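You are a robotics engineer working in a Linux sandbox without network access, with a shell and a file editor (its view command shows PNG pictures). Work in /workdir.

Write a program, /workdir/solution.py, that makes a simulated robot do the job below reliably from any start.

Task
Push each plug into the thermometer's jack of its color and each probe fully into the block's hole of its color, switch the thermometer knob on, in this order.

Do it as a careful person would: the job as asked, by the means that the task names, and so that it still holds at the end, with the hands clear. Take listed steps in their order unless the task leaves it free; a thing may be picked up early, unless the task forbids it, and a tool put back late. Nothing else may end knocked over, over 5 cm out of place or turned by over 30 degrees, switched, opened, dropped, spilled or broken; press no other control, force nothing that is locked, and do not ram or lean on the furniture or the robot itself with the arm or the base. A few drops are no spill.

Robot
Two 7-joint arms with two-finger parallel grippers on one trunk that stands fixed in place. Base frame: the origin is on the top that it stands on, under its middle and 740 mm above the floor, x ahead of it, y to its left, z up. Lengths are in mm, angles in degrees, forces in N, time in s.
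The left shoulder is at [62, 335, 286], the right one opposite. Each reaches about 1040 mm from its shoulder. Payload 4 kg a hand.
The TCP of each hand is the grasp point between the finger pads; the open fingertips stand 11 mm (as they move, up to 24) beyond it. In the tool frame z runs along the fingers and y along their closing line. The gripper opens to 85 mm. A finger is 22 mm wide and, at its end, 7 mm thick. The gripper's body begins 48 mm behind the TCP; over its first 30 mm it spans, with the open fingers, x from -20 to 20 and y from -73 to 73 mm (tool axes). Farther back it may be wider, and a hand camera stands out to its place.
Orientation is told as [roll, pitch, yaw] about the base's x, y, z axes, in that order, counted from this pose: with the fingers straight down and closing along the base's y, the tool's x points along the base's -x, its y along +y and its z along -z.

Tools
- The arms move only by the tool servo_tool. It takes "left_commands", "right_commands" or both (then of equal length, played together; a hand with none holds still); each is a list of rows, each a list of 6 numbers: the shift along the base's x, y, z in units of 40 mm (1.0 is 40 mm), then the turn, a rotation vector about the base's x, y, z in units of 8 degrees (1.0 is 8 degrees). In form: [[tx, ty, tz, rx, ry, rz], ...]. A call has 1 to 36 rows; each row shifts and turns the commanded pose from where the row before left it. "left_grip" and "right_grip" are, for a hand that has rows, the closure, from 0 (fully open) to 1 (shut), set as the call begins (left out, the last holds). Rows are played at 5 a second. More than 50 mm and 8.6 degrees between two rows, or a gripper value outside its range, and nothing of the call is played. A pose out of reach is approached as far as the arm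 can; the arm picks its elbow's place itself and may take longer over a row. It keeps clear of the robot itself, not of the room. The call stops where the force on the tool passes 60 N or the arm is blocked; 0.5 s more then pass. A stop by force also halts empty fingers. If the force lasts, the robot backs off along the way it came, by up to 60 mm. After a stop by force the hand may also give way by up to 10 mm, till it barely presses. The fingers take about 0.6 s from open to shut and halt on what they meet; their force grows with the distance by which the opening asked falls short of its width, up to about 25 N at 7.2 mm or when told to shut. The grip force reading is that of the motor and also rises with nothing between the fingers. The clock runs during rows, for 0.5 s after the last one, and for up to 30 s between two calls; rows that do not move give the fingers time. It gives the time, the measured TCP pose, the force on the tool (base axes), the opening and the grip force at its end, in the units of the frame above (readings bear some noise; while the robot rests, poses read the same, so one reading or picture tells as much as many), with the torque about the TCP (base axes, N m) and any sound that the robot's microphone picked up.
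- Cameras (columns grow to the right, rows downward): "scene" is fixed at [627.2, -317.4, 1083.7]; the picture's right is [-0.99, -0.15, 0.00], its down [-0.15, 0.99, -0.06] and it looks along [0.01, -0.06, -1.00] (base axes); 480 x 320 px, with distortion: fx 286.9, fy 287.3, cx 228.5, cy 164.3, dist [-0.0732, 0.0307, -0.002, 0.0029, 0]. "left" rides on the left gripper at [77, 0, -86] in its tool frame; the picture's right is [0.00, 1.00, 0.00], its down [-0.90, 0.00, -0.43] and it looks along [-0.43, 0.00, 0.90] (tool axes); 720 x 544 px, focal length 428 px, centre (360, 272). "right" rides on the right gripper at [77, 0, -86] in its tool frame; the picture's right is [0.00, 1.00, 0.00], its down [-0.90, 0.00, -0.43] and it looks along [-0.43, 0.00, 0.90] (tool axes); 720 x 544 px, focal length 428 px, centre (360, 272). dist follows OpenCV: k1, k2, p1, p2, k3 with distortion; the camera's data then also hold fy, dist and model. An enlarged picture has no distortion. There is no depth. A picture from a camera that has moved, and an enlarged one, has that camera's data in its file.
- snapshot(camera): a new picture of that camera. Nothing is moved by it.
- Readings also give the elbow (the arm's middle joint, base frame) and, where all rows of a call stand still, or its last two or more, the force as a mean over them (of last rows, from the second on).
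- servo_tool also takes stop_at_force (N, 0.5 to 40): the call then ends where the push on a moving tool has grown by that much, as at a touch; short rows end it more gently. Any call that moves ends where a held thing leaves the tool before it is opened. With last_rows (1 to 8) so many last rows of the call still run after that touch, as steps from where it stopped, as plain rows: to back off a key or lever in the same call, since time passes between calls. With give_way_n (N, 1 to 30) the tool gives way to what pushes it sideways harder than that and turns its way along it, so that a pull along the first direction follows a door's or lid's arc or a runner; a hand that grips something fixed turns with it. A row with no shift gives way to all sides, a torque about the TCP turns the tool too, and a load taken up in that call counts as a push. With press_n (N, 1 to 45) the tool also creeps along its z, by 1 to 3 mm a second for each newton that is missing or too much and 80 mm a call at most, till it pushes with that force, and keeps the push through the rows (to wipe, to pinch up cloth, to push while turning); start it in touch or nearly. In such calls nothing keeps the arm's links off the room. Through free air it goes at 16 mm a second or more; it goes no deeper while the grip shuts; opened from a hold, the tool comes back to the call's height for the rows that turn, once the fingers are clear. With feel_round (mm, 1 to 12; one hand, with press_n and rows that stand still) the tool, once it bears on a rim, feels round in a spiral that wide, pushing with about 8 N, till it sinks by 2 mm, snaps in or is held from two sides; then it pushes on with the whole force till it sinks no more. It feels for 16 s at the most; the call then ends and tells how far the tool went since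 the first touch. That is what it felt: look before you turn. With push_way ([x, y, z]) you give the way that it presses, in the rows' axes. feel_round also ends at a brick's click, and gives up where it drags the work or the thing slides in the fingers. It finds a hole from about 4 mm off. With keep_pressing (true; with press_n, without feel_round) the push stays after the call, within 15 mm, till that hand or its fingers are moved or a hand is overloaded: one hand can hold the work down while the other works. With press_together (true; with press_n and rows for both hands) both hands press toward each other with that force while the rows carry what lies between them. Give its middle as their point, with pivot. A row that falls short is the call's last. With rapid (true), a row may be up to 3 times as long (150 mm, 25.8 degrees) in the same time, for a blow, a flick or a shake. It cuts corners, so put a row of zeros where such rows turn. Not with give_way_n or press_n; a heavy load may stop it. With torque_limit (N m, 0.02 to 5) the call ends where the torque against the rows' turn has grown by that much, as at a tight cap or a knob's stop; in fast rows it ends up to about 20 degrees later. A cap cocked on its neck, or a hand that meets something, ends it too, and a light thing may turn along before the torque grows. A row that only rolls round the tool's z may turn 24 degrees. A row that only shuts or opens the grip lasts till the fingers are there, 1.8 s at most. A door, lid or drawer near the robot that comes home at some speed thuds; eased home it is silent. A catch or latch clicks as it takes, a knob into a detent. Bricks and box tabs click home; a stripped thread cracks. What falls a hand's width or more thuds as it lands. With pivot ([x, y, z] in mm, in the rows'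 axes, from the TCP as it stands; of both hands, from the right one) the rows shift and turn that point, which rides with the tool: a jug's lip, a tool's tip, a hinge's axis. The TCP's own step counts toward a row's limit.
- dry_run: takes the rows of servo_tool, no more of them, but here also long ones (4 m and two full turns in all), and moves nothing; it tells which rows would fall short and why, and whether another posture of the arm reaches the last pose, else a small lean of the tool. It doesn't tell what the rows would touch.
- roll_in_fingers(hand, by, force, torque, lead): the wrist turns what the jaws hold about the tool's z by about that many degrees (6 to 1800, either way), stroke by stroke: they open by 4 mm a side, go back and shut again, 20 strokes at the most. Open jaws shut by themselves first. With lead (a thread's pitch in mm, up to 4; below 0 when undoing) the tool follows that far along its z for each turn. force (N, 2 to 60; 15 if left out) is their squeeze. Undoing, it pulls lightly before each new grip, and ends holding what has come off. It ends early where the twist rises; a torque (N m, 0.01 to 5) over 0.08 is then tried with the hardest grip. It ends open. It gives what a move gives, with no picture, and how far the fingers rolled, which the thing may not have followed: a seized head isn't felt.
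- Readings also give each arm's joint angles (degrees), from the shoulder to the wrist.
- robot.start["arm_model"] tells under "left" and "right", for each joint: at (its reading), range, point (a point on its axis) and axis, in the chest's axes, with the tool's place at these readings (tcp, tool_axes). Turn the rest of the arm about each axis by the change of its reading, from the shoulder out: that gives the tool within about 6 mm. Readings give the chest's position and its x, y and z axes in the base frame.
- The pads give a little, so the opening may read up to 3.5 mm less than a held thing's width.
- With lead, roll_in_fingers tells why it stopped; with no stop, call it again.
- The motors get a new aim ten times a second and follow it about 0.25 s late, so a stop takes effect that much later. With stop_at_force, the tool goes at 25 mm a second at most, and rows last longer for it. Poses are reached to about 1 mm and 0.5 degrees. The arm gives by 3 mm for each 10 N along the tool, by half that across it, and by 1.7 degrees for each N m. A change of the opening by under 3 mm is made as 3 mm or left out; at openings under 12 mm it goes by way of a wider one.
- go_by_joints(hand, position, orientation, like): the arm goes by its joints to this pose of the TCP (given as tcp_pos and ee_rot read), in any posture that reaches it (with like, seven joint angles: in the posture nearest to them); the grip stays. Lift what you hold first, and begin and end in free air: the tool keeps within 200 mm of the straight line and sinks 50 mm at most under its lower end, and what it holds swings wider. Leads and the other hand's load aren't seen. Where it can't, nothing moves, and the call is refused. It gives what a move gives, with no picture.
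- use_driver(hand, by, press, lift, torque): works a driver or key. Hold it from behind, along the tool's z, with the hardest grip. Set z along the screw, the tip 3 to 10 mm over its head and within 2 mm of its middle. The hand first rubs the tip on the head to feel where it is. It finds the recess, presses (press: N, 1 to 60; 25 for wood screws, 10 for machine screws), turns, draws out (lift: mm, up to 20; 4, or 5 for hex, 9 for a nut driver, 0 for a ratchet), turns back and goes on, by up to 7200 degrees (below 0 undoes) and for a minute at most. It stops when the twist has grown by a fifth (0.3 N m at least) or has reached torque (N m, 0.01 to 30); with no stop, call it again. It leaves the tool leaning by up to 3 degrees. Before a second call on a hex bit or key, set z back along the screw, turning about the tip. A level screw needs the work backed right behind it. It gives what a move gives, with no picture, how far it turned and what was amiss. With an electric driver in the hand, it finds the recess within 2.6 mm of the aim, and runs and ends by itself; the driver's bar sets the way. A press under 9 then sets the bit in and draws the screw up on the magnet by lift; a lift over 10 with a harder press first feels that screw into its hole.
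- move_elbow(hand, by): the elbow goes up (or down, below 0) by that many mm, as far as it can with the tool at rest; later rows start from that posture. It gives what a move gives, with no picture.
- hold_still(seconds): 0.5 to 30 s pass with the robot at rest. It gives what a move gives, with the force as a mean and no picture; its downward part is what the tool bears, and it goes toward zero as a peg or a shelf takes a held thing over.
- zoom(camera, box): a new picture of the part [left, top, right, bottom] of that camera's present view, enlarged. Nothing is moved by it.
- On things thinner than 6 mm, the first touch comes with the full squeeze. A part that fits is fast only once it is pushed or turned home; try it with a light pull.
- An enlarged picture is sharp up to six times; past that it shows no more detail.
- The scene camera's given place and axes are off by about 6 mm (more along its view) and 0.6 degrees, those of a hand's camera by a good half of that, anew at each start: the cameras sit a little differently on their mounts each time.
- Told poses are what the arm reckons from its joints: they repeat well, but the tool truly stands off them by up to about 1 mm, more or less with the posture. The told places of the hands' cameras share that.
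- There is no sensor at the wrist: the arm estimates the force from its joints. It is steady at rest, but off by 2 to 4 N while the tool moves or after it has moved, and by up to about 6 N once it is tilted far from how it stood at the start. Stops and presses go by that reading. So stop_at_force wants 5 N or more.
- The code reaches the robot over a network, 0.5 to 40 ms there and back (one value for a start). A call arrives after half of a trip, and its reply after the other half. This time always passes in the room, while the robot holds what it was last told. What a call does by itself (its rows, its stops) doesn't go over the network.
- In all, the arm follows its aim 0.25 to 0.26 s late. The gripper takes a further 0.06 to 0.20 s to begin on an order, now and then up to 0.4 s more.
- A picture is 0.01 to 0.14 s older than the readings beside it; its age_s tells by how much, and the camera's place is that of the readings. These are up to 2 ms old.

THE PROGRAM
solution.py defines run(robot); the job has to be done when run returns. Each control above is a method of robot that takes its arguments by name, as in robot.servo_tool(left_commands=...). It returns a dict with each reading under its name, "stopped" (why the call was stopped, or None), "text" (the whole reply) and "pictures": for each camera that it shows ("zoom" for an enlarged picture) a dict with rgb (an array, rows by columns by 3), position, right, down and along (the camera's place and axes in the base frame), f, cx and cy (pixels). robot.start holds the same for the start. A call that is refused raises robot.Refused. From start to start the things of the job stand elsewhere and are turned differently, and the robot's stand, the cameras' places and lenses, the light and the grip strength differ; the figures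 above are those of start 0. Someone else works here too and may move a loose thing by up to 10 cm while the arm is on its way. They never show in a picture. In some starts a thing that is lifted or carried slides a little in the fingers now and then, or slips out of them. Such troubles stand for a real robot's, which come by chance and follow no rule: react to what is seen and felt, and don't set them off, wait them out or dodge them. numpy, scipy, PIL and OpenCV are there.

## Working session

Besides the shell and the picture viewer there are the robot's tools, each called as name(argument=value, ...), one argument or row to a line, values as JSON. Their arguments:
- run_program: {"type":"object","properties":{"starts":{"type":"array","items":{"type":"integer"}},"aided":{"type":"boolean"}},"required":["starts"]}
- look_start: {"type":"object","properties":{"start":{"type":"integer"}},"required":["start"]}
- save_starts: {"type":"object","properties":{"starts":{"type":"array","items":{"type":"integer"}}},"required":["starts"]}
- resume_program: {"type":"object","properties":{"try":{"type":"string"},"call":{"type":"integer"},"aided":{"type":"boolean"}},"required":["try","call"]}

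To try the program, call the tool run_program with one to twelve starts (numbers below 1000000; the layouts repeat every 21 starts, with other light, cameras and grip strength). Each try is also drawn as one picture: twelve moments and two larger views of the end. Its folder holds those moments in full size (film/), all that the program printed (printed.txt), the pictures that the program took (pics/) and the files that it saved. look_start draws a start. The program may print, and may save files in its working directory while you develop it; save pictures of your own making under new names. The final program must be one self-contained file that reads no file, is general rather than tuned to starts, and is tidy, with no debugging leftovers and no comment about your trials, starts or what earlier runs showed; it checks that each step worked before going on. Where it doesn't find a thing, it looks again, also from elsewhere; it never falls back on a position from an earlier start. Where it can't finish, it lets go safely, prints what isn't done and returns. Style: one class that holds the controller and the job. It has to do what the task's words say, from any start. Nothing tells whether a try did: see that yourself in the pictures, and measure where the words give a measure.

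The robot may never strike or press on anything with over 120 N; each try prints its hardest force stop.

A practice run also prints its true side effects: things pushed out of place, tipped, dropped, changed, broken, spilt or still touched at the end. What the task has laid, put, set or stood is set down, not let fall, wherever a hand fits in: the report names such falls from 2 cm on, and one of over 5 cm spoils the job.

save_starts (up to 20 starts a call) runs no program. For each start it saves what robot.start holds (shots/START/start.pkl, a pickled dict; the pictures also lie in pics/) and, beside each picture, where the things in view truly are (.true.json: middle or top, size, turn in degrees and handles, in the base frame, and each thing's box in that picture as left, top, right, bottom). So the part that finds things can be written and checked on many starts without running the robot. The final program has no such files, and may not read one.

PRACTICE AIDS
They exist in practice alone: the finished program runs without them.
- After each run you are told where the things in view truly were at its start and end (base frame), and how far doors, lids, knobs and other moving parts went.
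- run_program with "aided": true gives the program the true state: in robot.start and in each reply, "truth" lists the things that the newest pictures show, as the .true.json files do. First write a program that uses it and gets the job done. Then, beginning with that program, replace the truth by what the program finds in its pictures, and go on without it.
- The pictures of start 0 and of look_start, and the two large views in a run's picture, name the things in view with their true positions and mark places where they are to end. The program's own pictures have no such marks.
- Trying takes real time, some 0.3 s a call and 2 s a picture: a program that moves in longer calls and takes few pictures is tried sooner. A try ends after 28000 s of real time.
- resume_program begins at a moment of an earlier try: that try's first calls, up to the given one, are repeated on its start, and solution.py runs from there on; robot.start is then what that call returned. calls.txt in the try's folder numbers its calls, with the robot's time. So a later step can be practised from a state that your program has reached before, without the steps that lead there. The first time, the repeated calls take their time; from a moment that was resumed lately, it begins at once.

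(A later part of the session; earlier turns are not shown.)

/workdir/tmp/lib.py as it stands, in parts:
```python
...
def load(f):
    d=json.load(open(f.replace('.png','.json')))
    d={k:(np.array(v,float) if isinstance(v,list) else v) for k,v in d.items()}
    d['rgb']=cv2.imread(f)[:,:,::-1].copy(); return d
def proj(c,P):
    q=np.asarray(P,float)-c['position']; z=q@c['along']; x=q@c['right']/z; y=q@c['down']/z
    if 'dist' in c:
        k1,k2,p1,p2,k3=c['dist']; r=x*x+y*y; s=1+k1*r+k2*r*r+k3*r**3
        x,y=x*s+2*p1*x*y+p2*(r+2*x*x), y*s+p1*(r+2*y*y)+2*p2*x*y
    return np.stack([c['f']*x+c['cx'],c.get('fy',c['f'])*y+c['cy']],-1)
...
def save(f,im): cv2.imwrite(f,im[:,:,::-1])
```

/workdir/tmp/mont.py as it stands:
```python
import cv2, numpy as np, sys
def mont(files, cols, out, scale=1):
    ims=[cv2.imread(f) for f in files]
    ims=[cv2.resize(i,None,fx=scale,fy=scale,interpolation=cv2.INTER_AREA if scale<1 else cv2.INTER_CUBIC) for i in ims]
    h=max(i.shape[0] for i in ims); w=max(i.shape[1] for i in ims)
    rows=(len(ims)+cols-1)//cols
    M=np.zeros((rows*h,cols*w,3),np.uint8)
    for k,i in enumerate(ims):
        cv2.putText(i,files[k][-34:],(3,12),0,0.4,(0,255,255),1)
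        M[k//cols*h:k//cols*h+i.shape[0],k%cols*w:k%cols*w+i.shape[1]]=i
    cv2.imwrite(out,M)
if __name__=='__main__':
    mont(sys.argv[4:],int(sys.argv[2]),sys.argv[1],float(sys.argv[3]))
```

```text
truly, at the end (base frame, mm): red lead middle [870.0, -482.0, 3.0]; red plug middle [799.0, -586.0, 6.0], turned -44.0 degrees; red probe middle [743.0, -581.0, 7.0], turned -44.0 degrees; yellow lead middle [819.0, -419.0, 2.0]; yellow plug middle [751.0, -526.0, 6.0], turned -41.0 degrees; yellow probe middle [697.0, -524.0, 7.0], turned -41.0 degrees; green lead middle [551.0, -45.0, 2.0]; green plug middle [509.0, -164.0, 6.0], turned -29.0 degrees; green probe middle [454.0, -173.0, 7.0], turned -29.0 degrees; blue lead middle [943.0, -489.0, 3.0]; blue plug middle [934.0, -615.0, 6.0], turned -12.0 degrees; blue probe middle [883.0, -639.0, 7.0], turned -17.0 degrees; purple lead middle [641.0, -117.0, 2.0]; purple plug middle [575.0, -218.0, 6.0], turned -43.0 degrees; purple probe middle [521.0, -213.0, 7.0], turned -43.0 degrees; thermometer knob middle [656.0, -459.0, 43.0], turned to 0.0 degrees (shut 0.0, open 90.0)
truly, parts that move: thermometer knob turns from 0 (shut) to 90 (open) degrees: 0 at the start, 0 to 0 on the way, 0 at the end
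[41.8, 49.0, 4.4, 33.7, -3.5, 97.4, 140.7] [536.9, -81.5, 291.4] [301.1, 121.9, 560.9]
None [42.0, 9.0, -24.9, 80.5, 3.7, 91.1, 143.5] [229.6, 0.3, 399.8] [110.9, 292.0, 701.9]
move 11 1.0s None at [ 479.8 -438.3  300.7] err [-0.2  1.7  0.7] [0.2 0.2 0.1] q [ -7.  18.  10.  86.  -3.  76. -92.] F [-0.2, 0.4, -1.3] w 85.3 0.1 []
move 12 1.2s None at [ 479.6 -439.2  300.4] err [-0.4  0.8  0.4] [-0.1  0.   0.2] q [-17.  18.  -3.  86.   1.  76. -16.] F [-1.7, 0.3, 0.5] w 85.3 0.0 []
move 12 1.0s None at [ 480.3 -310.4  512.8] err [-0.1  0.4  0.8] [-0.3 -0.1  0.2] q [-27.   1.  -9.  94. -23.  74.  67.] F [-1.1, -0.2, -1.8] w 85.3 0.0 []
move 8 0.7s None at [ 617.7 -372.7  339.7] err [0.3 0.4 0. ] [-0.   0.3  0. ] q [-30.  29. -13.  93. -29.  49.  82.] F [-0.2, 0.5, 0.0] w 85.3 0.1 []
move 7 0.6s None at [ 671.9 -344.5  349.5] err [-0.1 -0.3  0.8] [-0.1  0.1  0. ] q [-20.  51. -15.  45.  -8.  90. 101.] F [-2.0, 0.5, 2.0] w 85.3 0.0 []
move 16 1.2s None at [ 557.3 -287.   304.7] err [-0.5  0.7  0.9] [ 0.1  0.2 -0.2] q [ 56.  24.  50. 128. -51.   0.  22.] F [-0.1, 0.9, -0.5] w 85.3 0.1 []
move 12 0.9s None at [ 694.6 -565.7  422.9] err [-0.2 -0.4  0.1] [-0.2  0.1  0.2] q [ -8.  31.  34.  80. -47.  51.  57.] F [-0.8, 2.1, -0.3] w 85.3 0.0 []
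move 11 0.8s None at [ 553.7 -436.8  187.2] err [0.4 0.2 0.1] [ 0.2  0.  -0.2] q [-36.  51.   4. 111. -85.  59. 158.] F [0.4, 1.3, -0.1] w 85.3 0.0 []

start 9: the program ran to its end; ended at 24 s after 15 calls; force stops 0; side effects: none; picture: runs/007_start9/film.png
truly, at the start (base frame, mm): red lead middle [946.0, -433.0, 3.0]; red plug middle [865.0, -526.0, 6.0], turned -47.0 degrees; red probe middle [810.0, -517.0, 7.0], turned -47.0 degrees; yellow lead middle [784.0, -444.0, 2.0]; yellow plug middle [717.0, -547.0, 6.0], turned -34.0 degrees; yellow probe middle [663.0, -551.0, 7.0], turned -34.0 degrees; green lead middle [484.0, -100.0, 2.0]; green plug middle [433.0, -216.0, 6.0], turned -33.0 degrees; green probe middle [378.0, -220.0, 7.0], turned -33.0 degrees; blue lead middle [916.0, -499.0, 2.0]; blue plug middle [914.0, -625.0, 6.0], turned -11.0 degrees; blue probe middle [865.0, -651.0, 7.0], turned -11.0 degrees; purple lead middle [538.0, -193.0, 2.0]; purple plug middle [477.0, -304.0, 6.0], turned -38.0 degrees; purple probe middle [423.0, -305.0, 7.0], turned -38.0 degrees; thermometer knob middle [663.0, -442.0, 43.0], turned to 0.0 degrees (shut 0.0, open 90.0)
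truly, at the end (base frame, mm): red lead middle [946.0, -433.0, 3.0]; red plug middle [865.0, -526.0, 6.0], turned -47.0 degrees; red probe middle [810.0, -517.0, 7.0], turned -47.0 degrees; yellow lead middle [784.0, -444.0, 2.0]; yellow plug middle [717.0, -547.0, 6.0], turned -34.0 degrees; yellow probe middle [663.0, -551.0, 7.0], turned -34.0 degrees; green lead middle [484.0, -100.0, 2.0]; green plug middle [433.0, -216.0, 6.0], turned -33.0 degrees; green probe middle [378.0, -220.0, 7.0], turned -33.0 degrees; blue lead middle [916.0, -499.0, 2.0]; blue plug middle [914.0, -625.0, 6.0], turned -11.0 degrees; blue probe middle [865.0, -651.0, 7.0], turned -11.0 degrees; purple lead middle [538.0, -193.0, 2.0]; purple plug middle [477.0, -304.0, 6.0], turned -38.0 degrees; purple probe middle [423.0, -305.0, 7.0], turned -38.0 degrees; thermometer knob middle [663.0, -442.0, 43.0], turned to 0.0 degrees (shut 0.0, open 90.0)
truly, parts that move: thermometer knob turns from 0 (shut) to 90 (open) degrees: 0 at the start, 0 to 0 on the way, 0 at the end
[40.2, 25.9, -12.0, 84.9, 5.5, 69.6, 127.0] [375.6, -24.2, 247.0] [203.0, 216.1, 664.9]
None [43.3, 8.8, -23.4, 80.5, 3.5, 91.2, 143.8] [229.7, 0.5, 400.2] [109.0, 291.9, 702.0]
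move 11 0.9s None at [ 480.2 -440.1  299.6] err [ 0.2 -0.1 -0.4] [-0.   0.2 -0.1] q [ 25.  25.  60.  88. -22.  80. -74.] F [-1.9, 0.1, -1.0] w 85.1 0.0 []
move 12 1.0s None at [ 480.3 -440.1  300.2] err [ 0.3 -0.1  0.2] [0.  0.2 0. ] q [ 14.  20.  40.  87. -13.  78.  -2.] F [-0.5, -0.8, 0.0] w 85.1 0.0 []
move 12 1.2s None at [ 479.8 -311.1  512.6] err [-0.4  0.   0.5] [-0.1 -0.2  0.2] q [ 12.  -0.  31.  95. -24.  74.  68.] F [-1.2, 1.6, -1.4] w 85.1 0.0 []
move 8 0.8s None at [ 618.2 -373.6  339.6] err [ 0.5 -0.4 -0.1] [0.  0.5 0.2] q [ -2.  30.  30.  94. -51.  61.  99.] F [-0.9, 0.6, -1.9] w 85.1 0.0 []
move 7 0.6s None at [ 672.3 -345.   348.7] err [ 0.1 -0.8 -0. ] [-0.1  0.3  0.2] q [ -7.  51.  24.  45. -37.  95. 114.] F [-1.8, -1.4, -1.0] w 85.1 0.2 []
move 16 1.6s None at [ 557.3 -288.3  303.6] err [-0.3  0.1 -0.2] [ 0.4  0.1 -0.1] q [ 23.  19.   8. 127. -86. -17.  60.] F [-2.1, -1.5, -1.8] w 85.1 0.0 []
move 12 1.1s None at [ 694.6 -565.8  422.8] err [-0.2 -0.1 -0. ] [-0.   0.1  0. ] q [ -63.   48.  -75.   77. -128.  -52.  170.] F [-2.6, -1.5, -0.4] w 85.1 0.1 []
move 11 0.8s None at [ 610.4 -489.6  282.7] err [ 46.4 -63.7  92.9] [ -3.2   7.6 -18.1] q [ -73.   96. -112.  104.  -88.  -66.  176.] F [-2.3, 1.2, -0.2] w 85.1 0.0 []

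start 10: the program ran to its end; ended at 24 s after 15 calls; force stops 0; side effects: none; picture: runs/007_start10/film.png
truly, at the start (base frame, mm): red lead middle [841.0, -501.0, 2.0]; red plug middle [776.0, -610.0, 6.0], turned -41.0 degrees; red probe middle [721.0, -607.0, 7.0], turned -41.0 degrees; yellow lead middle [821.0, -390.0, 2.0]; yellow plug middle [767.0, -504.0, 6.0], turned -35.0 degrees; yellow probe middle [712.0, -507.0, 7.0], turned -35.0 degrees; green lead middle [525.0, -117.0, 2.0]; green plug middle [454.0, -221.0, 6.0], turned -44.0 degrees; green probe middle [399.0, -216.0, 7.0], turned -44.0 degrees; blue lead middle [964.0, -551.0, 2.0]; blue plug middle [881.0, -648.0, 6.0], turned -50.0 degrees; blue probe middle [827.0, -636.0, 7.0], turned -50.0 degrees; purple lead middle [542.0, -191.0, 2.0]; purple plug middle [481.0, -302.0, 6.0], turned -38.0 degrees; purple probe middle [427.0, -303.0, 7.0], turned -38.0 degrees; thermometer knob middle [652.0, -444.0, 43.0], turned to 0.0 degrees (shut 0.0, open 90.0)
truly, at the end (base frame, mm): red lead middle [841.0, -501.0, 2.0]; red plug middle [776.0, -610.0, 6.0], turned -41.0 degrees; red probe middle [721.0, -607.0, 7.0], turned -41.0 degrees; yellow lead middle [821.0, -390.0, 2.0]; yellow plug middle [767.0, -504.0, 6.0], turned -35.0 degrees; yellow probe middle [712.0, -507.0, 7.0], turned -35.0 degrees; green lead middle [525.0, -117.0, 2.0]; green plug middle [454.0, -221.0, 6.0], turned -44.0 degrees; green probe middle [399.0, -216.0, 7.0], turned -44.0 degrees; blue lead middle [964.0, -551.0, 2.0]; blue plug middle [881.0, -648.0, 6.0], turned -50.0 degrees; blue probe middle [827.0, -636.0, 7.0], turned -50.0 degrees; purple lead middle [542.0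, -191.0, 2.0]; purple plug middle [481.0, -302.0, 6.0], turned -38.0 degrees; purple probe middle [427.0, -303.0, 7.0], turned -38.0 degrees; thermometer knob middle [652.0, -444.0, 43.0], turned to 0.0 degrees (shut 0.0, open 90.0)
truly, parts that move: thermometer knob turns from 0 (shut) to 90 (open) degrees: 0 at the start, 0 to 0 on the way, 0 at the end
[42.3, 20.1, -4.8, 79.4, 1.7, 80.6, 132.9] [376.2, 5.2, 320.5] [170.0, 237.0, 680.8]
None [49.5, 8.7, -16.1, 80.2, 2.5, 91.6, 144.7] [229.5, -0.4, 400.0] [105.0, 287.0, 702.2]
move 11 0.9s None at [ 480.4 -438.7  299.6] err [ 0.4  1.3 -0.4] [-0.2  0.1 -0. ] q [ -6.  18.  12.  87.  -4.  76. -92.] F [-0.5, -1.1, 0.0] w 85.2 0.1 []
move 12 1.0s None at [ 480.  -439.7  299.7] err [ 0.   0.3 -0.3] [-0.1  0.3  0.2] q [-16.  18.  -2.  86.   1.  76. -16.] F [-1.5, 0.4, -1.2] w 85.2 0.0 []
move 12 1.1s None at [ 480.6 -311.1  511.7] err [ 0.   0.1 -0.4] [-0.1 -0.1 -0. ] q [-25.   1.  -7.  94. -23.  74.  67.] F [-0.7, -0.1, -1.8] w 85.2 0.0 []
move 8 0.6s None at [ 617.5 -372.9  338.8] err [ 0.3  0.4 -0.9] [0.1 0.2 0. ] q [-29.  28. -10.  94. -30.  49.  83.] F [-0.8, -0.3, -1.3] w 85.2 0.1 []
move 7 0.7s None at [ 671.4 -344.6  348.4] err [-0.4 -0.  -0.5] [0.1 0.1 0.2] q [-20.  50. -13.  45. -10.  89. 102.] F [-0.4, -0.2, -2.1] w 85.2 0.1 []
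move 16 1.2s None at [ 557.1 -288.9  303.9] err [-0.  -0.8  0.1] [ 0.3 -0.2 -0. ] q [ 53.  23.  47. 128. -55.  -2.  26.] F [0.5, 1.0, -0.1] w 85.2 0.0 []
move 12 1.0s None at [ 695.  -566.1  422. ] err [ 0.4 -0.1 -0.8] [ 0.2 -0.   0. ] q [ -7.  31.  36.  80. -49.  52.  58.] F [0.8, 0.5, -1.4] w 85.2 0.1 []
move 11 1.0s None at [ 553.5 -436.6  186.6] err [ 0.6  0.1 -0.5] [ 0.  -0.1 -0.2] q [-34.  51.   7. 111. -86.  61. 159.] F [-0.7, -1.4, -2.1] w 85.2 0.0 []

start 14: the program ran to its end; ended at 25 s after 15 calls; force stops 0; side effects: none; picture: runs/007_start14/film.png
truly, at the start (base frame, mm): red lead middle [937.0, -425.0, 2.0]; red plug middle [874.0, -534.0, 6.0], turned -41.0 degrees; red probe middle [819.0, -531.0, 7.0], turned -41.0 degrees; yellow lead middle [816.0, -499.0, 2.0]; yellow plug middle [734.0, -599.0, 6.0], turned -69.0 degrees; yellow probe middle [686.0, -571.0, 7.0], turned -69.0 degrees; green lead middle [556.0, -89.0, 2.0]; green plug middle [482.0, -191.0, 6.0], turned -46.0 degrees; green probe middle [427.0, -184.0, 7.0], turned -46.0 degrees; blue lead middle [932.0, -526.0, 2.0]; blue plug middle [858.0, -628.0, 6.0], turned -46.0 degrees; blue probe middle [803.0, -621.0, 7.0], turned -46.0 degrees; purple lead middle [634.0, -128.0, 2.0]; purple plug middle [567.0, -236.0, 6.0], turned -45.0 degrees; purple probe middle [513.0, -230.0, 7.0], turned -45.0 degrees; thermometer knob middle [651.0, -460.0, 43.0], turned to 0.0 degrees (shut 0.0, open 90.0)
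truly, at the end (base frame, mm): red lead middle [937.0, -425.0, 2.0]; red plug middle [874.0, -534.0, 6.0], turned -41.0 degrees; red probe middle [819.0, -531.0, 7.0], turned -41.0 degrees; yellow lead middle [816.0, -499.0, 2.0]; yellow plug middle [734.0, -599.0, 6.0], turned -69.0 degrees; yellow probe middle [686.0, -571.0, 7.0], turned -69.0 degrees; green lead middle [556.0, -89.0, 2.0]; green plug middle [482.0, -191.0, 6.0], turned -46.0 degrees; green probe middle [427.0, -184.0, 7.0], turned -46.0 degrees; blue lead middle [932.0, -526.0, 2.0]; blue plug middle [858.0, -628.0, 6.0], turned -46.0 degrees; blue probe middle [803.0, -621.0, 7.0], turned -46.0 degrees; purple lead middle [634.0, -128.0, 2.0]; purple plug middle [567.0, -236.0, 6.0], turned -45.0 degrees; purple probe middle [513.0, -230.0, 7.0], turned -45.0 degrees; thermometer knob middle [651.0, -460.0, 43.0], turned to 0.0 degrees (shut 0.0, open 90.0)
truly, parts that move: thermometer knob turns from 0 (shut) to 90 (open) degrees: 0 at the start, 0 to 0 on the way, 0 at the end
[46.5, 37.2, 1.8, 44.3, -1.2, 98.4, 134.8] [453.8, -77.1, 357.4] [239.0, 148.8, 620.8]
None [43.1, 9.1, -24.0, 80.3, 4.0, 91.4, 143.4] [229.4, -0.1, 400.4] [111.0, 290.8, 701.8]
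move 11 0.9s None at [ 479.8 -440.5  300. ] err [-0.2 -0.5  0. ] [-0.2 -0.2 -0.1] q [ -8.  18.   9.  87.  -3.  76. -92.] F [0.3, -0.1, -1.2] w 85.2 0.0 []
move 12 1.2s None at [ 479.6 -440.6  299.5] err [-0.4 -0.6 -0.5] [-0.1  0.   0.2] q [-18.  18.  -4.  86.   1.  76. -16.] F [-0.5, 0.7, -0.7] w 85.2 0.0 []
move 12 1.0s None at [ 480.4 -311.2  511.9] err [ 0.2 -0.1 -0.2] [-0.1 -0.2  0.2] q [-28.   1. -10.  94. -23.  74.  68.] F [-0.5, 0.0, -2.4] w 85.2 0.2 []
move 8 0.8s None at [ 617.6 -373.4  338.9] err [ 0.5 -0.3 -0.8] [-0.   0.1  0.1] q [-31.  29. -14.  94. -28.  48.  82.] F [-1.4, 0.2, -3.0] w 85.2 0.1 []
move 7 0.6s None at [ 671.9 -345.3  347.9] err [ 0.2 -0.5 -1.1] [0.2 0.  0.1] q [-21.  51. -16.  45.  -8.  89. 100.] F [-1.2, 1.4, -1.4] w 85.2 0.1 []
move 16 1.2s None at [ 557.3 -289.8  304.1] err [ 0.5 -1.6  0.3] [ 0.3 -0.3 -0.3] q [ 53.  24.  47. 128. -51.  -2.  21.] F [-1.1, 1.0, -1.7] w 85.2 0.1 []
move 12 1.0s None at [ 695.2 -566.9  422.5] err [ 0.4 -1.  -0.3] [ 0.1  0.1 -0.1] q [-13.  30.  25.  80. -42.  48.  53.] F [-2.3, 0.9, -1.8] w 85.2 0.1 []
move 11 1.0s None at [ 553.3 -437.   186.3] err [ 0.2 -0.2 -0.8] [ 0.1 -0.1 -0.1] q [-42.  52.  -5. 110. -82.  52. 158.] F [-1.7, -0.1, -4.4] w 85.2 0.1 []

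start 16: the program ran to its end; ended at 25 s after 15 calls; force stops 0; side effects: none; picture: runs/007_start16/film.png
truly, at the start (base frame, mm): red lead middle [964.0, -443.0, 4.0]; red plug middle [877.0, -521.0, 7.0], turned -42.0 degrees; red probe middle [822.0, -516.0, 7.0], turned -42.0 degrees; yellow lead middle [838.0, -503.0, 3.0]; yellow plug middle [743.0, -587.0, 6.0], turned -58.0 degrees; yellow probe middle [692.0, -569.0, 7.0], turned -58.0 degrees; green lead middle [488.0, -107.0, 2.0]; green plug middle [435.0, -222.0, 6.0], turned -34.0 degrees; green probe middle [380.0, -226.0, 7.0], turned -34.0 degrees; blue lead middle [891.0, -475.0, 3.0]; blue plug middle [885.0, -601.0, 6.0], turned -15.0 degrees; blue probe middle [835.0, -625.0, 7.0], turned -13.0 degrees; purple lead middle [556.0, -210.0, 2.0]; purple plug middle [480.0, -311.0, 6.0], turned -47.0 degrees; purple probe middle [425.0, -303.0, 7.0], turned -47.0 degrees; thermometer knob middle [667.0, -441.0, 43.0], turned to 0.0 degrees (shut 0.0, open 90.0)
truly, at the end (base frame, mm): red lead middle [964.0, -443.0, 4.0]; red plug middle [877.0, -521.0, 7.0], turned -42.0 degrees; red probe middle [822.0, -516.0, 7.0], turned -42.0 degrees; yellow lead middle [838.0, -503.0, 3.0]; yellow plug middle [743.0, -587.0, 6.0], turned -58.0 degrees; yellow probe middle [692.0, -569.0, 7.0], turned -58.0 degrees; green lead middle [488.0, -107.0, 2.0]; green plug middle [435.0, -222.0, 6.0], turned -34.0 degrees; green probe middle [380.0, -226.0, 7.0], turned -34.0 degrees; blue lead middle [891.0, -475.0, 3.0]; blue plug middle [885.0, -601.0, 6.0], turned -15.0 degrees; blue probe middle [835.0, -625.0, 7.0], turned -13.0 degrees; purple lead middle [556.0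, -210.0, 2.0]; purple plug middle [480.0, -311.0, 6.0], turned -47.0 degrees; purple probe middle [425.0, -303.0, 7.0], turned -47.0 degrees; thermometer knob middle [667.0, -441.0, 43.0], turned to 0.0 degrees (shut 0.0, open 90.0)
truly, parts that move: thermometer knob turns from 0 (shut) to 90 (open) degrees: 0 at the start, 0 to 0 on the way, 0 at the end
[40.8, 22.5, -6.8, 88.4, 2.8, 69.2, 131.8] [376.6, 5.8, 253.9] [185.1, 229.0, 674.9]
None [47.5, 8.7, -18.4, 80.4, 2.8, 91.4, 144.5] [229.4, -0.1, 400.1] [105.9, 288.0, 702.0]
move 11 0.9s None at [ 480.3 -439.5  300.8] err [0.3 0.5 0.8] [-0.1 -0.1  0.2] q [  6.  19.  29.  87.  -9.  77. -86.] F [0.2, -0.6, 0.5] w 85.3 0.1 []
move 12 1.0s None at [ 479.6 -439.5  300.1] err [-0.4  0.5  0.1] [ 0.  -0.1  0.3] q [ -5.  18.  14.  87.  -4.  76. -10.] F [0.5, 0.9, -0.3] w 85.3 0.0 []
move 12 1.2s None at [ 480.3 -310.3  512.7] err [-0.2  0.6  0.7] [-0.2 -0.1  0.1] q [-11.   0.   7.  94. -23.  74.  67.] F [-0.4, -1.0, -1.0] w 85.3 0.1 []
move 8 0.8s None at [ 617.4 -373.3  340.2] err [ 0.1 -0.   0.5] [0.1 0.3 0.2] q [-18.  28.   6.  94. -40.  53.  91.] F [-0.8, 0.7, -0.7] w 85.3 0.1 []
move 7 0.7s None at [ 672.2 -343.7  350.2] err [0.4 0.5 1.5] [-0.1  0.   0. ] q [-14.  50.   3.  45. -22.  91. 107.] F [0.2, -0.7, 0.3] w 85.3 0.0 []
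move 16 1.3s None at [ 557.2 -287.8  304.6] err [-0.   0.4  0.8] [ 0.3 -0.1 -0.2] q [ 53.  23.  46. 128. -74.  -2.  45.] F [0.4, 2.0, -0.2] w 85.3 0.0 []
move 12 1.1s None at [ 694.8 -565.8  422.7] err [ 0.2 -0.  -0.1] [0.1 0.  0.2] q [  1.  34.  51.  80. -59.  58.  63.] F [0.4, 0.9, -0.4] w 85.3 0.1 []
move 11 0.9s None at [ 553.5 -435.9  187.8] err [0.2 0.5 0.6] [-0.1  0.  -0.1] q [-23.  53.  23. 111. -91.  73. 159.] F [1.3, -0.8, 0.1] w 85.3 0.1 []

start 17: the program ran to its end; ended at 24 s after 15 calls; force stops 0; side effects: none; picture: runs/007_start17/film.png
truly, at the start (base frame, mm): red lead middle [913.0, -429.0, 2.0]; red plug middle [853.0, -541.0, 6.0], turned -38.0 degrees; red probe middle [797.0, -540.0, 7.0], turned -38.0 degrees; yellow lead middle [823.0, -376.0, 2.0]; yellow plug middle [773.0, -493.0, 6.0], turned -33.0 degrees; yellow probe middle [718.0, -498.0, 7.0], turned -33.0 degrees; green lead middle [592.0, -64.0, 2.0]; green plug middle [519.0, -162.0, 6.0], turned -60.0 degrees; green probe middle [469.0, -142.0, 7.0], turned -60.0 degrees; blue lead middle [939.0, -499.0, 2.0]; blue plug middle [907.0, -621.0, 6.0], turned -24.0 degrees; blue probe middle [853.0, -634.0, 7.0], turned -24.0 degrees; purple lead middle [535.0, -186.0, 3.0]; purple plug middle [469.0, -285.0, 6.0], turned -30.0 degrees; purple probe middle [415.0, -293.0, 7.0], turned -30.0 degrees; thermometer knob middle [663.0, -443.0, 43.0], turned to 0.0 degrees (shut 0.0, open 90.0)
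truly, at the end (base frame, mm): red lead middle [913.0, -429.0, 2.0]; red plug middle [853.0, -541.0, 6.0], turned -38.0 degrees; red probe middle [797.0, -540.0, 7.0], turned -38.0 degrees; yellow lead middle [823.0, -376.0, 2.0]; yellow plug middle [773.0, -493.0, 6.0], turned -33.0 degrees; yellow probe middle [718.0, -498.0, 7.0], turned -33.0 degrees; green lead middle [592.0, -64.0, 2.0]; green plug middle [519.0, -162.0, 6.0], turned -60.0 degrees; green probe middle [469.0, -142.0, 7.0], turned -60.0 degrees; blue lead middle [939.0, -499.0, 2.0]; blue plug middle [907.0, -621.0, 6.0], turned -24.0 degrees; blue probe middle [853.0, -634.0, 7.0], turned -24.0 degrees; purple lead middle [535.0, -186.0, 3.0]; purple plug middle [469.0, -285.0, 6.0], turned -30.0 degrees; purple probe middle [415.0, -293.0, 7.0], turned -30.0 degrees; thermometer knob middle [663.0, -443.0, 43.0], turned to 0.0 degrees (shut 0.0, open 90.0)
truly, parts that move: thermometer knob turns from 0 (shut) to 90 (open) degrees: 0 at the start, 0 to 0 on the way, 0 at the end
[40.3, 24.6, -11.9, 81.4, 5.1, 74.5, 127.5] [375.4, -23.1, 276.0] [195.9, 222.0, 669.2]
None [43.8, 8.9, -23.0, 80.4, 3.6, 91.3, 143.6] [229.3, -0.1, 400.5] [109.1, 290.8, 702.1]
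move 11 1.0s None at [ 480.1 -440.   299.6] err [ 0.1  0.  -0.4] [-0.2  0.2 -0. ] q [ -6.  18.  12.  86.  -4.  76. -92.] F [-1.3, -1.8, 0.2] w 85.2 0.1 []
move 12 0.9s None at [ 480.6 -439.7  299.4] err [ 0.6  0.3 -0.6] [-0.   0.1  0.1] q [-16.  18.  -2.  86.   1.  76. -16.] F [0.1, -0.4, -1.4] w 85.2 0.0 []
move 12 1.0s None at [ 481.  -311.6  511.9] err [ 0.7 -0.4 -0.2] [-0.1 -0.2  0. ] q [-26.   1.  -8.  94. -23.  74.  68.] F [-1.8, 0.2, -0.2] w 85.2 0.0 []
move 8 0.7s None at [ 618.3 -372.7  339.9] err [0.9 0.2 0.2] [-0.1  0.3  0.3] q [-29.  28. -11.  93. -30.  50.  83.] F [-2.1, -0.3, 0.5] w 85.2 0.0 []
move 7 0.5s None at [ 673.1 -344.8  348.4] err [ 1.1 -0.2 -0.5] [0.1 0.2 0.2] q [-20.  51. -13.  44. -10.  90. 101.] F [-1.6, -1.6, -0.9] w 85.2 0.0 []
move 16 1.2s None at [ 558.2 -287.9  303. ] err [ 1.   0.3 -0.8] [ 0.3 -0.1 -0.1] q [ 54.  24.  48. 128. -54.  -1.  24.] F [-1.6, 0.0, -0.5] w 85.2 0.0 []
move 12 1.0s None at [ 695.7 -566.4  422.4] err [ 0.7 -0.4 -0.4] [ 0.2  0.2 -0.1] q [ -7.  31.  36.  80. -49.  52.  57.] F [-2.8, 1.7, -0.6] w 85.2 0.0 []
move 11 1.0s None at [ 553.5 -436.4  186.5] err [ 0.3  0.3 -0.7] [-0.  0. -0.] q [-34.  51.   7. 111. -86.  60. 158.] F [0.3, -0.1, 0.9] w 85.2 0.0 []

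start 19: the program ran to its end; ended at 24 s after 15 calls; force stops 0; side effects: none; picture: runs/007_start19/film.png
truly, at the start (base frame, mm): red lead middle [884.0, -483.0, 2.0]; red plug middle [814.0, -588.0, 6.0], turned -46.0 degrees; red probe middle [758.0, -581.0, 7.0], turned -46.0 degrees; yellow lead middle [797.0, -418.0, 2.0]; yellow plug middle [750.0, -530.0, 6.0], turned -21.0 degrees; yellow probe middle [699.0, -547.0, 7.0], turned -21.0 degrees; green lead middle [593.0, -69.0, 3.0]; green plug middle [522.0, -155.0, 6.0], turned -26.0 degrees; green probe middle [464.0, -160.0, 7.0], turned -32.0 degrees; blue lead middle [921.0, -533.0, 2.0]; blue plug middle [865.0, -646.0, 6.0], turned -36.0 degrees; blue probe middle [810.0, -649.0, 7.0], turned -36.0 degrees; purple lead middle [548.0, -132.0, 2.0]; purple plug middle [510.0, -253.0, 6.0], turned -27.0 degrees; purple probe middle [456.0, -263.0, 7.0], turned -27.0 degrees; thermometer knob middle [636.0, -467.0, 43.0], turned to 0.0 degrees (shut 0.0, open 90.0)
truly, at the end (base frame, mm): red lead middle [884.0, -483.0, 2.0]; red plug middle [814.0, -588.0, 6.0], turned -46.0 degrees; red probe middle [758.0, -581.0, 7.0], turned -46.0 degrees; yellow lead middle [797.0, -418.0, 2.0]; yellow plug middle [750.0, -530.0, 6.0], turned -21.0 degrees; yellow probe middle [699.0, -547.0, 7.0], turned -21.0 degrees; green lead middle [593.0, -69.0, 3.0]; green plug middle [522.0, -155.0, 6.0], turned -26.0 degrees; green probe middle [464.0, -160.0, 7.0], turned -32.0 degrees; blue lead middle [921.0, -533.0, 2.0]; blue plug middle [865.0, -646.0, 6.0], turned -36.0 degrees; blue probe middle [810.0, -649.0, 7.0], turned -36.0 degrees; purple lead middle [548.0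, -132.0, 2.0]; purple plug middle [510.0, -253.0, 6.0], turned -27.0 degrees; purple probe middle [456.0, -263.0, 7.0], turned -27.0 degrees; thermometer knob middle [636.0, -467.0, 43.0], turned to 0.0 degrees (shut 0.0, open 90.0)
truly, parts that move: thermometer knob turns from 0 (shut) to 90 (open) degrees: 0 at the start, 0 to 0 on the way, 0 at the end
[47.1, 36.8, 2.6, 53.1, -1.6, 90.2, 135.0] [453.0, -77.8, 313.9] [236.0, 149.2, 623.0]
None [42.1, 9.0, -25.0, 80.4, 3.8, 91.2, 143.4] [229.7, 0.1, 400.4] [110.9, 292.2, 702.0]
move 11 0.8s None at [ 479.9 -439.8  300.9] err [-0.1  0.2  0.9] [0.  0.  0.2] q [ 10.  19.  35.  87. -11.  77. -84.] F [-2.7, 1.3, 0.7] w 85.1 0.1 []
move 12 0.8s None at [ 479.4 -439.4  300.6] err [-0.6  0.6  0.6] [ 0.1 -0.   0.1] q [-1. 18. 19. 87. -6. 76. -9.] F [-0.9, 1.5, 1.3] w 85.1 0.1 []
move 12 1.0s None at [ 480.8 -310.4  513.4] err [0.2 0.9 1.3] [-0.   0.   0.1] q [ -6.   0.  12.  94. -24.  75.  68.] F [-0.8, -2.1, 1.2] w 85.1 0.1 []
move 8 0.8s None at [ 617.1 -372.4  339.5] err [ 0.1  0.6 -0.2] [-0.1  0.1  0.1] q [-14.  28.  12.  94. -43.  54.  93.] F [1.2, -1.0, 2.7] w 85.1 0.1 []
move 7 0.6s None at [ 671.5 -344.2  349.1] err [0.1 0.2 0.3] [ 0.  -0.1  0.3] q [-13.  50.   6.  46. -24.  91. 108.] F [-1.6, 0.5, 1.7] w 85.1 0.0 []
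move 16 1.4s None at [ 557.9 -288.   304.1] err [ 0.2 -0.   0.3] [0.2 0.2 0.1] q [ 52.  23.  45. 128. -78.  -3.  49.] F [3.0, -1.0, 3.0] w 85.1 0.1 []
move 12 0.9s None at [ 693.9 -565.8  423.2] err [-0.7 -0.4  0.4] [-0.2  0.  -0.1] q [  2.  35.  54.  80. -60.  59.  64.] F [2.4, -0.7, 2.3] w 85.1 0.1 []
move 11 0.9s None at [ 553.6 -437.2  187.6] err [ 0.3 -0.2  0.5] [0.2 0.  0.1] q [-21.  54.  26. 111. -92.  75. 158.] F [1.6, 0.3, 2.8] w 85.1 0.1 []

start 22: the program ran to its end; ended at 25 s after 15 calls; force stops 0; side effects: none; picture: runs/007_start22/film.png
truly, at the start (base frame, mm): red lead middle [849.0, -498.0, 2.0]; red plug middle [788.0, -608.0, 6.0], turned -39.0 degrees; red probe middle [732.0, -607.0, 7.0], turned -39.0 degrees; yellow lead middle [836.0, -367.0, 2.0]; yellow plug middle [798.0, -488.0, 6.0], turned -27.0 degrees; yellow probe middle [744.0, -498.0, 7.0], turned -27.0 degrees; green lead middle [579.0, -88.0, 2.0]; green plug middle [504.0, -190.0, 6.0], turned -46.0 degrees; green probe middle [450.0, -183.0, 7.0], turned -46.0 degrees; blue lead middle [990.0, -508.0, 2.0]; blue plug middle [937.0, -622.0, 6.0], turned -35.0 degrees; blue probe middle [882.0, -626.0, 7.0], turned -35.0 degrees; purple lead middle [580.0, -186.0, 2.0]; purple plug middle [504.0, -287.0, 6.0], turned -46.0 degrees; purple probe middle [450.0, -279.0, 7.0], turned -46.0 degrees; thermometer knob middle [660.0, -455.0, 43.0], turned to 0.0 degrees (shut 0.0, open 90.0)
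truly, at the end (base frame, mm): red lead middle [849.0, -498.0, 2.0]; red plug middle [788.0, -608.0, 6.0], turned -39.0 degrees; red probe middle [732.0, -607.0, 7.0], turned -39.0 degrees; yellow lead middle [836.0, -367.0, 2.0]; yellow plug middle [798.0, -488.0, 6.0], turned -27.0 degrees; yellow probe middle [744.0, -498.0, 7.0], turned -27.0 degrees; green lead middle [579.0, -88.0, 2.0]; green plug middle [504.0, -190.0, 6.0], turned -46.0 degrees; green probe middle [450.0, -183.0, 7.0], turned -46.0 degrees; blue lead middle [990.0, -508.0, 2.0]; blue plug middle [937.0, -622.0, 6.0], turned -35.0 degrees; blue probe middle [882.0, -626.0, 7.0], turned -35.0 degrees; purple lead middle [580.0, -186.0, 2.0]; purple plug middle [504.0, -287.0, 6.0], turned -46.0 degrees; purple probe middle [450.0, -279.0, 7.0], turned -46.0 degrees; thermometer knob middle [660.0, -455.0, 43.0], turned to 0.0 degrees (shut 0.0, open 90.0)
truly, parts that move: thermometer knob turns from 0 (shut) to 90 (open) degrees: 0 at the start, 0 to 0 on the way, 0 at the end
[40.5, 47.5, 2.5, 37.4, -1.9, 95.1, 141.0] [539.1, -69.4, 288.5] [300.1, 133.0, 570.2]
None [41.6, 9.0, -25.7, 80.6, 4.1, 91.1, 143.1] [229.6, 0.4, 399.5] [111.2, 293.2, 702.1]
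move 10 0.8s None at [ 479.3 -441.   299.8] err [-0.7 -1.  -0.2] [0.  0.1 0. ] q [ 17.  21.  47.  87. -16.  78. -79.] F [0.5, 0.6, 0.6] w 85.2 0.1 []
move 12 1.3s None at [ 479.6 -440.5  300.4] err [-0.4 -0.5  0.4] [-0.2  0.2  0. ] q [ 6. 19. 29. 87. -9. 77. -6.] F [0.8, 1.3, -0.8] w 85.2 0.0 []
move 12 1.1s None at [ 479.5 -310.6  512.8] err [-0.6 -0.1  0.8] [-0.4 -0.2  0.2] q [  2.   0.  20.  95. -23.  74.  68.] F [1.8, -0.1, -2.0] w 85.2 0.0 []
move 8 0.8s None at [ 616.5 -374.1  340.2] err [-0.2 -1.4  0.5] [-0.2 -0.1  0.2] q [ -8.  28.  21.  95. -47.  58.  97.] F [2.9, 1.3, -0.8] w 85.2 0.1 []
move 7 0.6s None at [ 671.6 -344.8  348.6] err [-0.4 -0.6 -0.1] [-0.1  0.1  0. ] q [-10.  50.  15.  46. -30.  93. 111.] F [1.3, 0.2, -1.1] w 85.2 0.0 []
move 16 1.3s None at [ 557.4 -288.4  304.3] err [-0.4 -0.8  0.5] [-0.   0.2 -0.3] q [ 28.  19.  13. 127. -88. -16.  61.] F [2.7, -3.3, -2.6] w 85.2 0.1 []
move 12 1.3s None at [ 694.2 -566.8  423.1] err [-0.4 -0.8  0.3] [ 0.2 -0.   0. ] q [ -63.   48.  -74.   77. -130.  -52.  171.] F [2.9, -1.1, -2.4] w 85.2 0.2 []
move 11 0.9s None at [ 610.3 -489.5  283.3] err [ 45.9 -63.7  93.5] [ -3.3   7.8 -18. ] q [ -72.   96. -113.  104.  -88.  -67.  176.] F [4.3, 0.2, 0.0] w 85.2 0.1 []

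start 26: the program ran to its end; ended at 24 s after 15 calls; force stops 0; side effects: none; picture: runs/007_start26/film.png
truly, at the start (base frame, mm): red lead middle [870.0, -482.0, 3.0]; red plug middle [799.0, -586.0, 6.0], turned -44.0 degrees; red probe middle [743.0, -581.0, 7.0], turned -44.0 degrees; yellow lead middle [819.0, -419.0, 2.0]; yellow plug middle [751.0, -526.0, 6.0], turned -41.0 degrees; yellow probe middle [697.0, -524.0, 7.0], turned -41.0 degrees; green lead middle [551.0, -45.0, 2.0]; green plug middle [509.0, -164.0, 6.0], turned -29.0 degrees; green probe middle [454.0, -173.0, 7.0], turned -29.0 degrees; blue lead middle [943.0, -489.0, 3.0]; blue plug middle [934.0, -615.0, 6.0], turned -12.0 degrees; blue probe middle [883.0, -639.0, 7.0], turned -17.0 degrees; purple lead middle [641.0, -117.0, 2.0]; purple plug middle [575.0, -218.0, 6.0], turned -43.0 degrees; purple probe middle [521.0, -213.0, 7.0], turned -43.0 degrees; thermometer knob middle [656.0, -459.0, 43.0], turned to 0.0 degrees (shut 0.0, open 90.0)
truly, at the end (base frame, mm): red lead middle [870.0, -482.0, 3.0]; red plug middle [799.0, -586.0, 6.0], turned -44.0 degrees; red probe middle [743.0, -581.0, 7.0], turned -44.0 degrees; yellow lead middle [819.0, -419.0, 2.0]; yellow plug middle [751.0, -526.0, 6.0], turned -41.0 degrees; yellow probe middle [697.0, -524.0, 7.0], turned -41.0 degrees; green lead middle [551.0, -45.0, 2.0]; green plug middle [509.0, -164.0, 6.0], turned -29.0 degrees; green probe middle [454.0, -173.0, 7.0], turned -29.0 degrees; blue lead middle [943.0, -489.0, 3.0]; blue plug middle [934.0, -615.0, 6.0], turned -12.0 degrees; blue probe middle [883.0, -639.0, 7.0], turned -17.0 degrees; purple lead middle [641.0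, -117.0, 2.0]; purple plug middle [575.0, -218.0, 6.0], turned -43.0 degrees; purple probe middle [521.0, -213.0, 7.0], turned -43.0 degrees; thermometer knob middle [656.0, -459.0, 43.0], turned to 0.0 degrees (shut 0.0, open 90.0)
truly, parts that move: thermometer knob turns from 0 (shut) to 90 (open) degrees: 0 at the start, 0 to 0 on the way, 0 at the end
[26.7, 41.1, -18.2, 48.7, 11.9, 91.6, 139.7] [543.8, 2.9, 304.6] [308.0, 210.9, 603.9]
None [41.1, 9.2, -26.3, 80.3, 4.2, 91.3, 143.0] [229.8, 0.0, 400.3] [113.1, 291.9, 702.0]
move 11 0.8s None at [ 480.3 -440.1  300.3] err [ 0.3 -0.1  0.3] [0.  0.3 0.2] q [ 12.  20.  39.  87. -13.  78. -82.] F [0.1, -0.7, -0.3] w 85.1 0.0 []
move 12 1.0s None at [ 480.  -440.4  300.5] err [ 0.  -0.4  0.5] [ 0.1 -0.1 -0. ] q [ 1. 18. 22. 87. -7. 76. -8.] F [0.5, 0.4, 1.0] w 85.1 0.0 []
move 12 1.1s None at [ 480.7 -310.8  513.2] err [0.3 0.  1.2] [-0.3 -0.1  0.2] q [ -4.   0.  14.  94. -23.  75.  68.] F [0.8, 0.1, 0.1] w 85.1 0.0 []
move 8 0.7s None at [ 618.  -374.1  339.8] err [ 0.8 -0.9  0.1] [-0.   0.1 -0.1] q [-12.  28.  15.  94. -44.  56.  94.] F [0.0, 0.6, 0.4] w 85.1 0.0 []
move 7 0.6s None at [ 672.3 -345.   349.8] err [ 0.4 -1.2  1.2] [-0.3  0.  -0.1] q [-12.  50.   9.  46. -26.  92. 109.] F [0.7, -0.7, 0.7] w 85.1 0.1 []
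move 16 1.2s None at [ 558.3 -289.3  304.6] err [ 0.4 -1.1  0.8] [ 0.3  0.2 -0.2] q [ 40.  20.  29. 127. -88. -10.  60.] F [0.5, -0.9, -0.1] w 85.1 0.0 []
move 12 1.4s None at [ 694.4 -566.8  423.6] err [ 0.2 -0.4  0.7] [ 0.3 -0.2 -0.2] q [ -63.   48.  -74.   78. -130.  -51.  171.] F [0.5, -0.3, -1.0] w 85.1 0.1 []
move 11 0.9s None at [ 611.3 -489.7  283.1] err [ 46.9 -63.7  93.3] [ -3.1   7.8 -18.3] q [ -72.   97. -114.  104.  -87.  -67.  175.] F [0.9, -0.8, -0.3] w 85.1 0.0 []
```

```bash
cd /workdir; head -4 runs/007_start0/calls.txt; python3 tmp/mont.py tmp/a.png 4 0.66 $(ls runs/007_start16/pics/*right.png | tail -6) $(ls runs/007_start10/pics/*right.png | tail -6)
```

```text
1 1.9 s go_by_joints
2 4.4 s servo_tool
3 7.3 s servo_tool
4 10.2 s servo_tool
```

View /workdir/tmp/a.png

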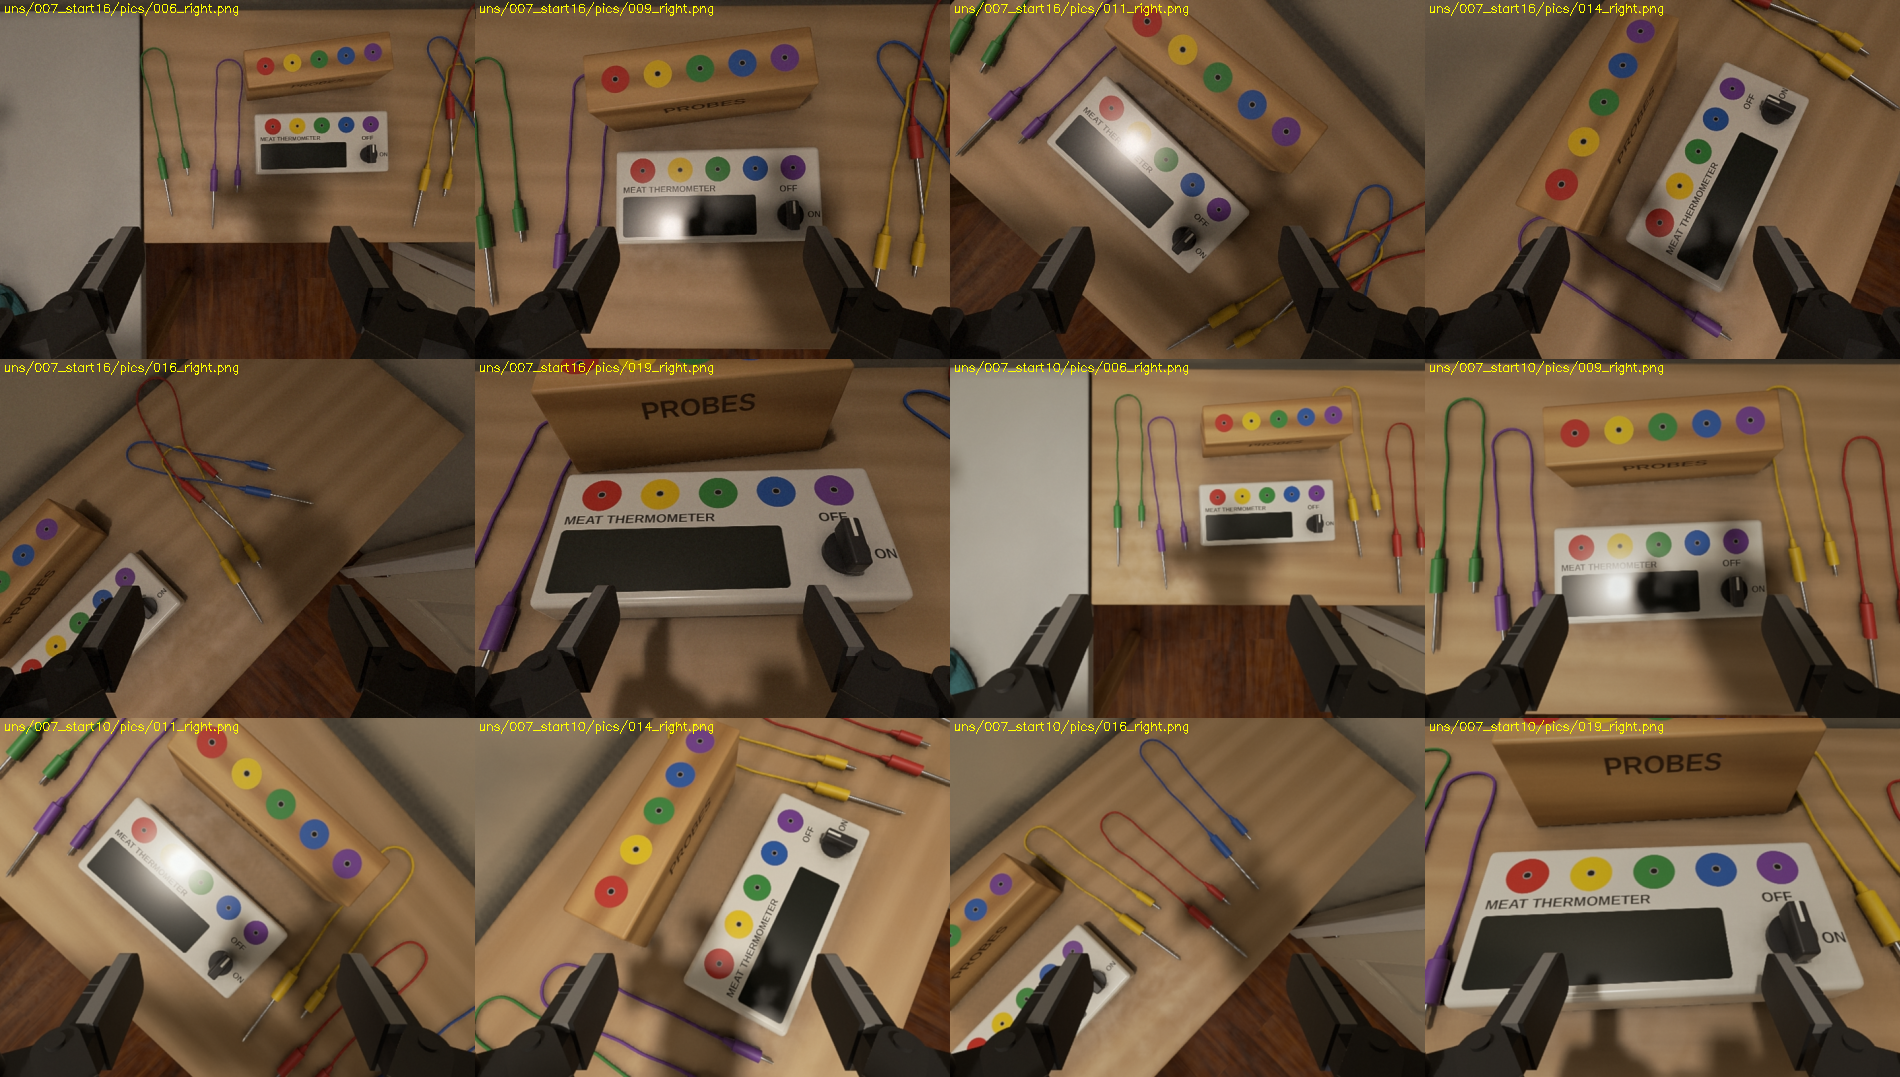

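```bash
cd /workdir; cat > tmp/col.py <<'E'
import sys; sys.path.insert(0,'tmp')
from lib import *
import pickle,glob
np.set_printoptions(precision=2,suppress=True,linewidth=200)
data=[]
for f in glob.glob('runs/007_*/views.pkl'):
    for c,T,_,_ in pickle.load(open(f,'rb')): data.append((c,T))
for s in range(40):
    d=pickle.load(open(f'shots/{s}/start.pkl','rb'))
    for k in('right',): data.append((d['pictures'][k],json.load(open(f'shots/{s}/pics/000_{k}.true.json'))['things']))
S={}
def samp(c,P):
    p=proj(c,P)
    if not(5<p[0]<715 and 5<p[1]<335): return None
    x,y=int(p[0]),int(p[1]); return c['rgb'][y-1:y+2,x-1:x+2].reshape(-1,3).mean(0)
for c,T in data:
    for t in T:
        if t['name'].split()[1] in('plug','probe') :
            a=np.radians(t['yaw']+90);e=np.array([np.cos(a),np.sin(a),0]);n=np.array([-e[1],e[0],0])
            P=np.array(t['centre'])+e*(2 if 'plug' in t['name'] else 30)
            v=samp(c,P);b=samp(c,P+n*20)
            if v is not None and b is not None: S.setdefault(t['name'].split()[0],[]).append(v); S.setdefault('table',[]).append(b)
import matplotlib
E
sed -i '/import matplotlib/d' tmp/col.py; cat >> tmp/col.py <<'E'
im=np.full((900,900,3),255,np.uint8)
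C=dict(red=(255,0,0),yellow=(200,200,0),green=(0,160,0),blue=(0,0,255),purple=(160,0,200),table=(0,0,0))
for k,v in S.items():
    v=np.array(v); n=v/v.sum(1,keepdims=True)
    L=np.log(v+6); f=np.stack([L[:,0]-L[:,1],L[:,2]-L[:,1]],1)
    print(k,len(v),np.median(v,0),np.percentile(v.max(1),[2,98]),np.percentile(f,[3,50,97],axis=0).T.ravel())
    for a in f: cv2.circle(im,(int(400+a[0]*300),int(350-a[1]*300)),2,C[k],-1)
cv2.line(im,(400,0),(400,900),(0,0,0));cv2.line(im,(0,350),(900,350),(0,0,0))
save('tmp/a.png',im)
E
python3 tmp/col.py
```

```text
red 71 [117.11  39.22  32.78] [ 70.87 169.29] [ 0.66  1.01  1.13 -0.39 -0.2  -0.02]
table 384 [131.83 104.61  74.11] [ 73.8  186.73] [ 0.12  0.22  0.27 -0.4  -0.32 -0.17]
yellow 87 [150.22 115.56  30.56] [ 76.7  198.63] [ 0.16  0.23  0.29 -1.63 -1.24 -0.73]
green 76 [ 65.22 117.44  62.06] [ 81.28 152.89] [-0.64 -0.54  0.13 -0.7  -0.6  -0.35]
purple 118 [104.17  65.78 117.44] [ 76.57 164.36] [ 0.22  0.43  0.51 -0.19  0.58  0.68]
blue 32 [41.56 58.06 93.44] [ 64.4  114.25] [-0.43 -0.3  -0.04  0.2   0.43  0.51]
```

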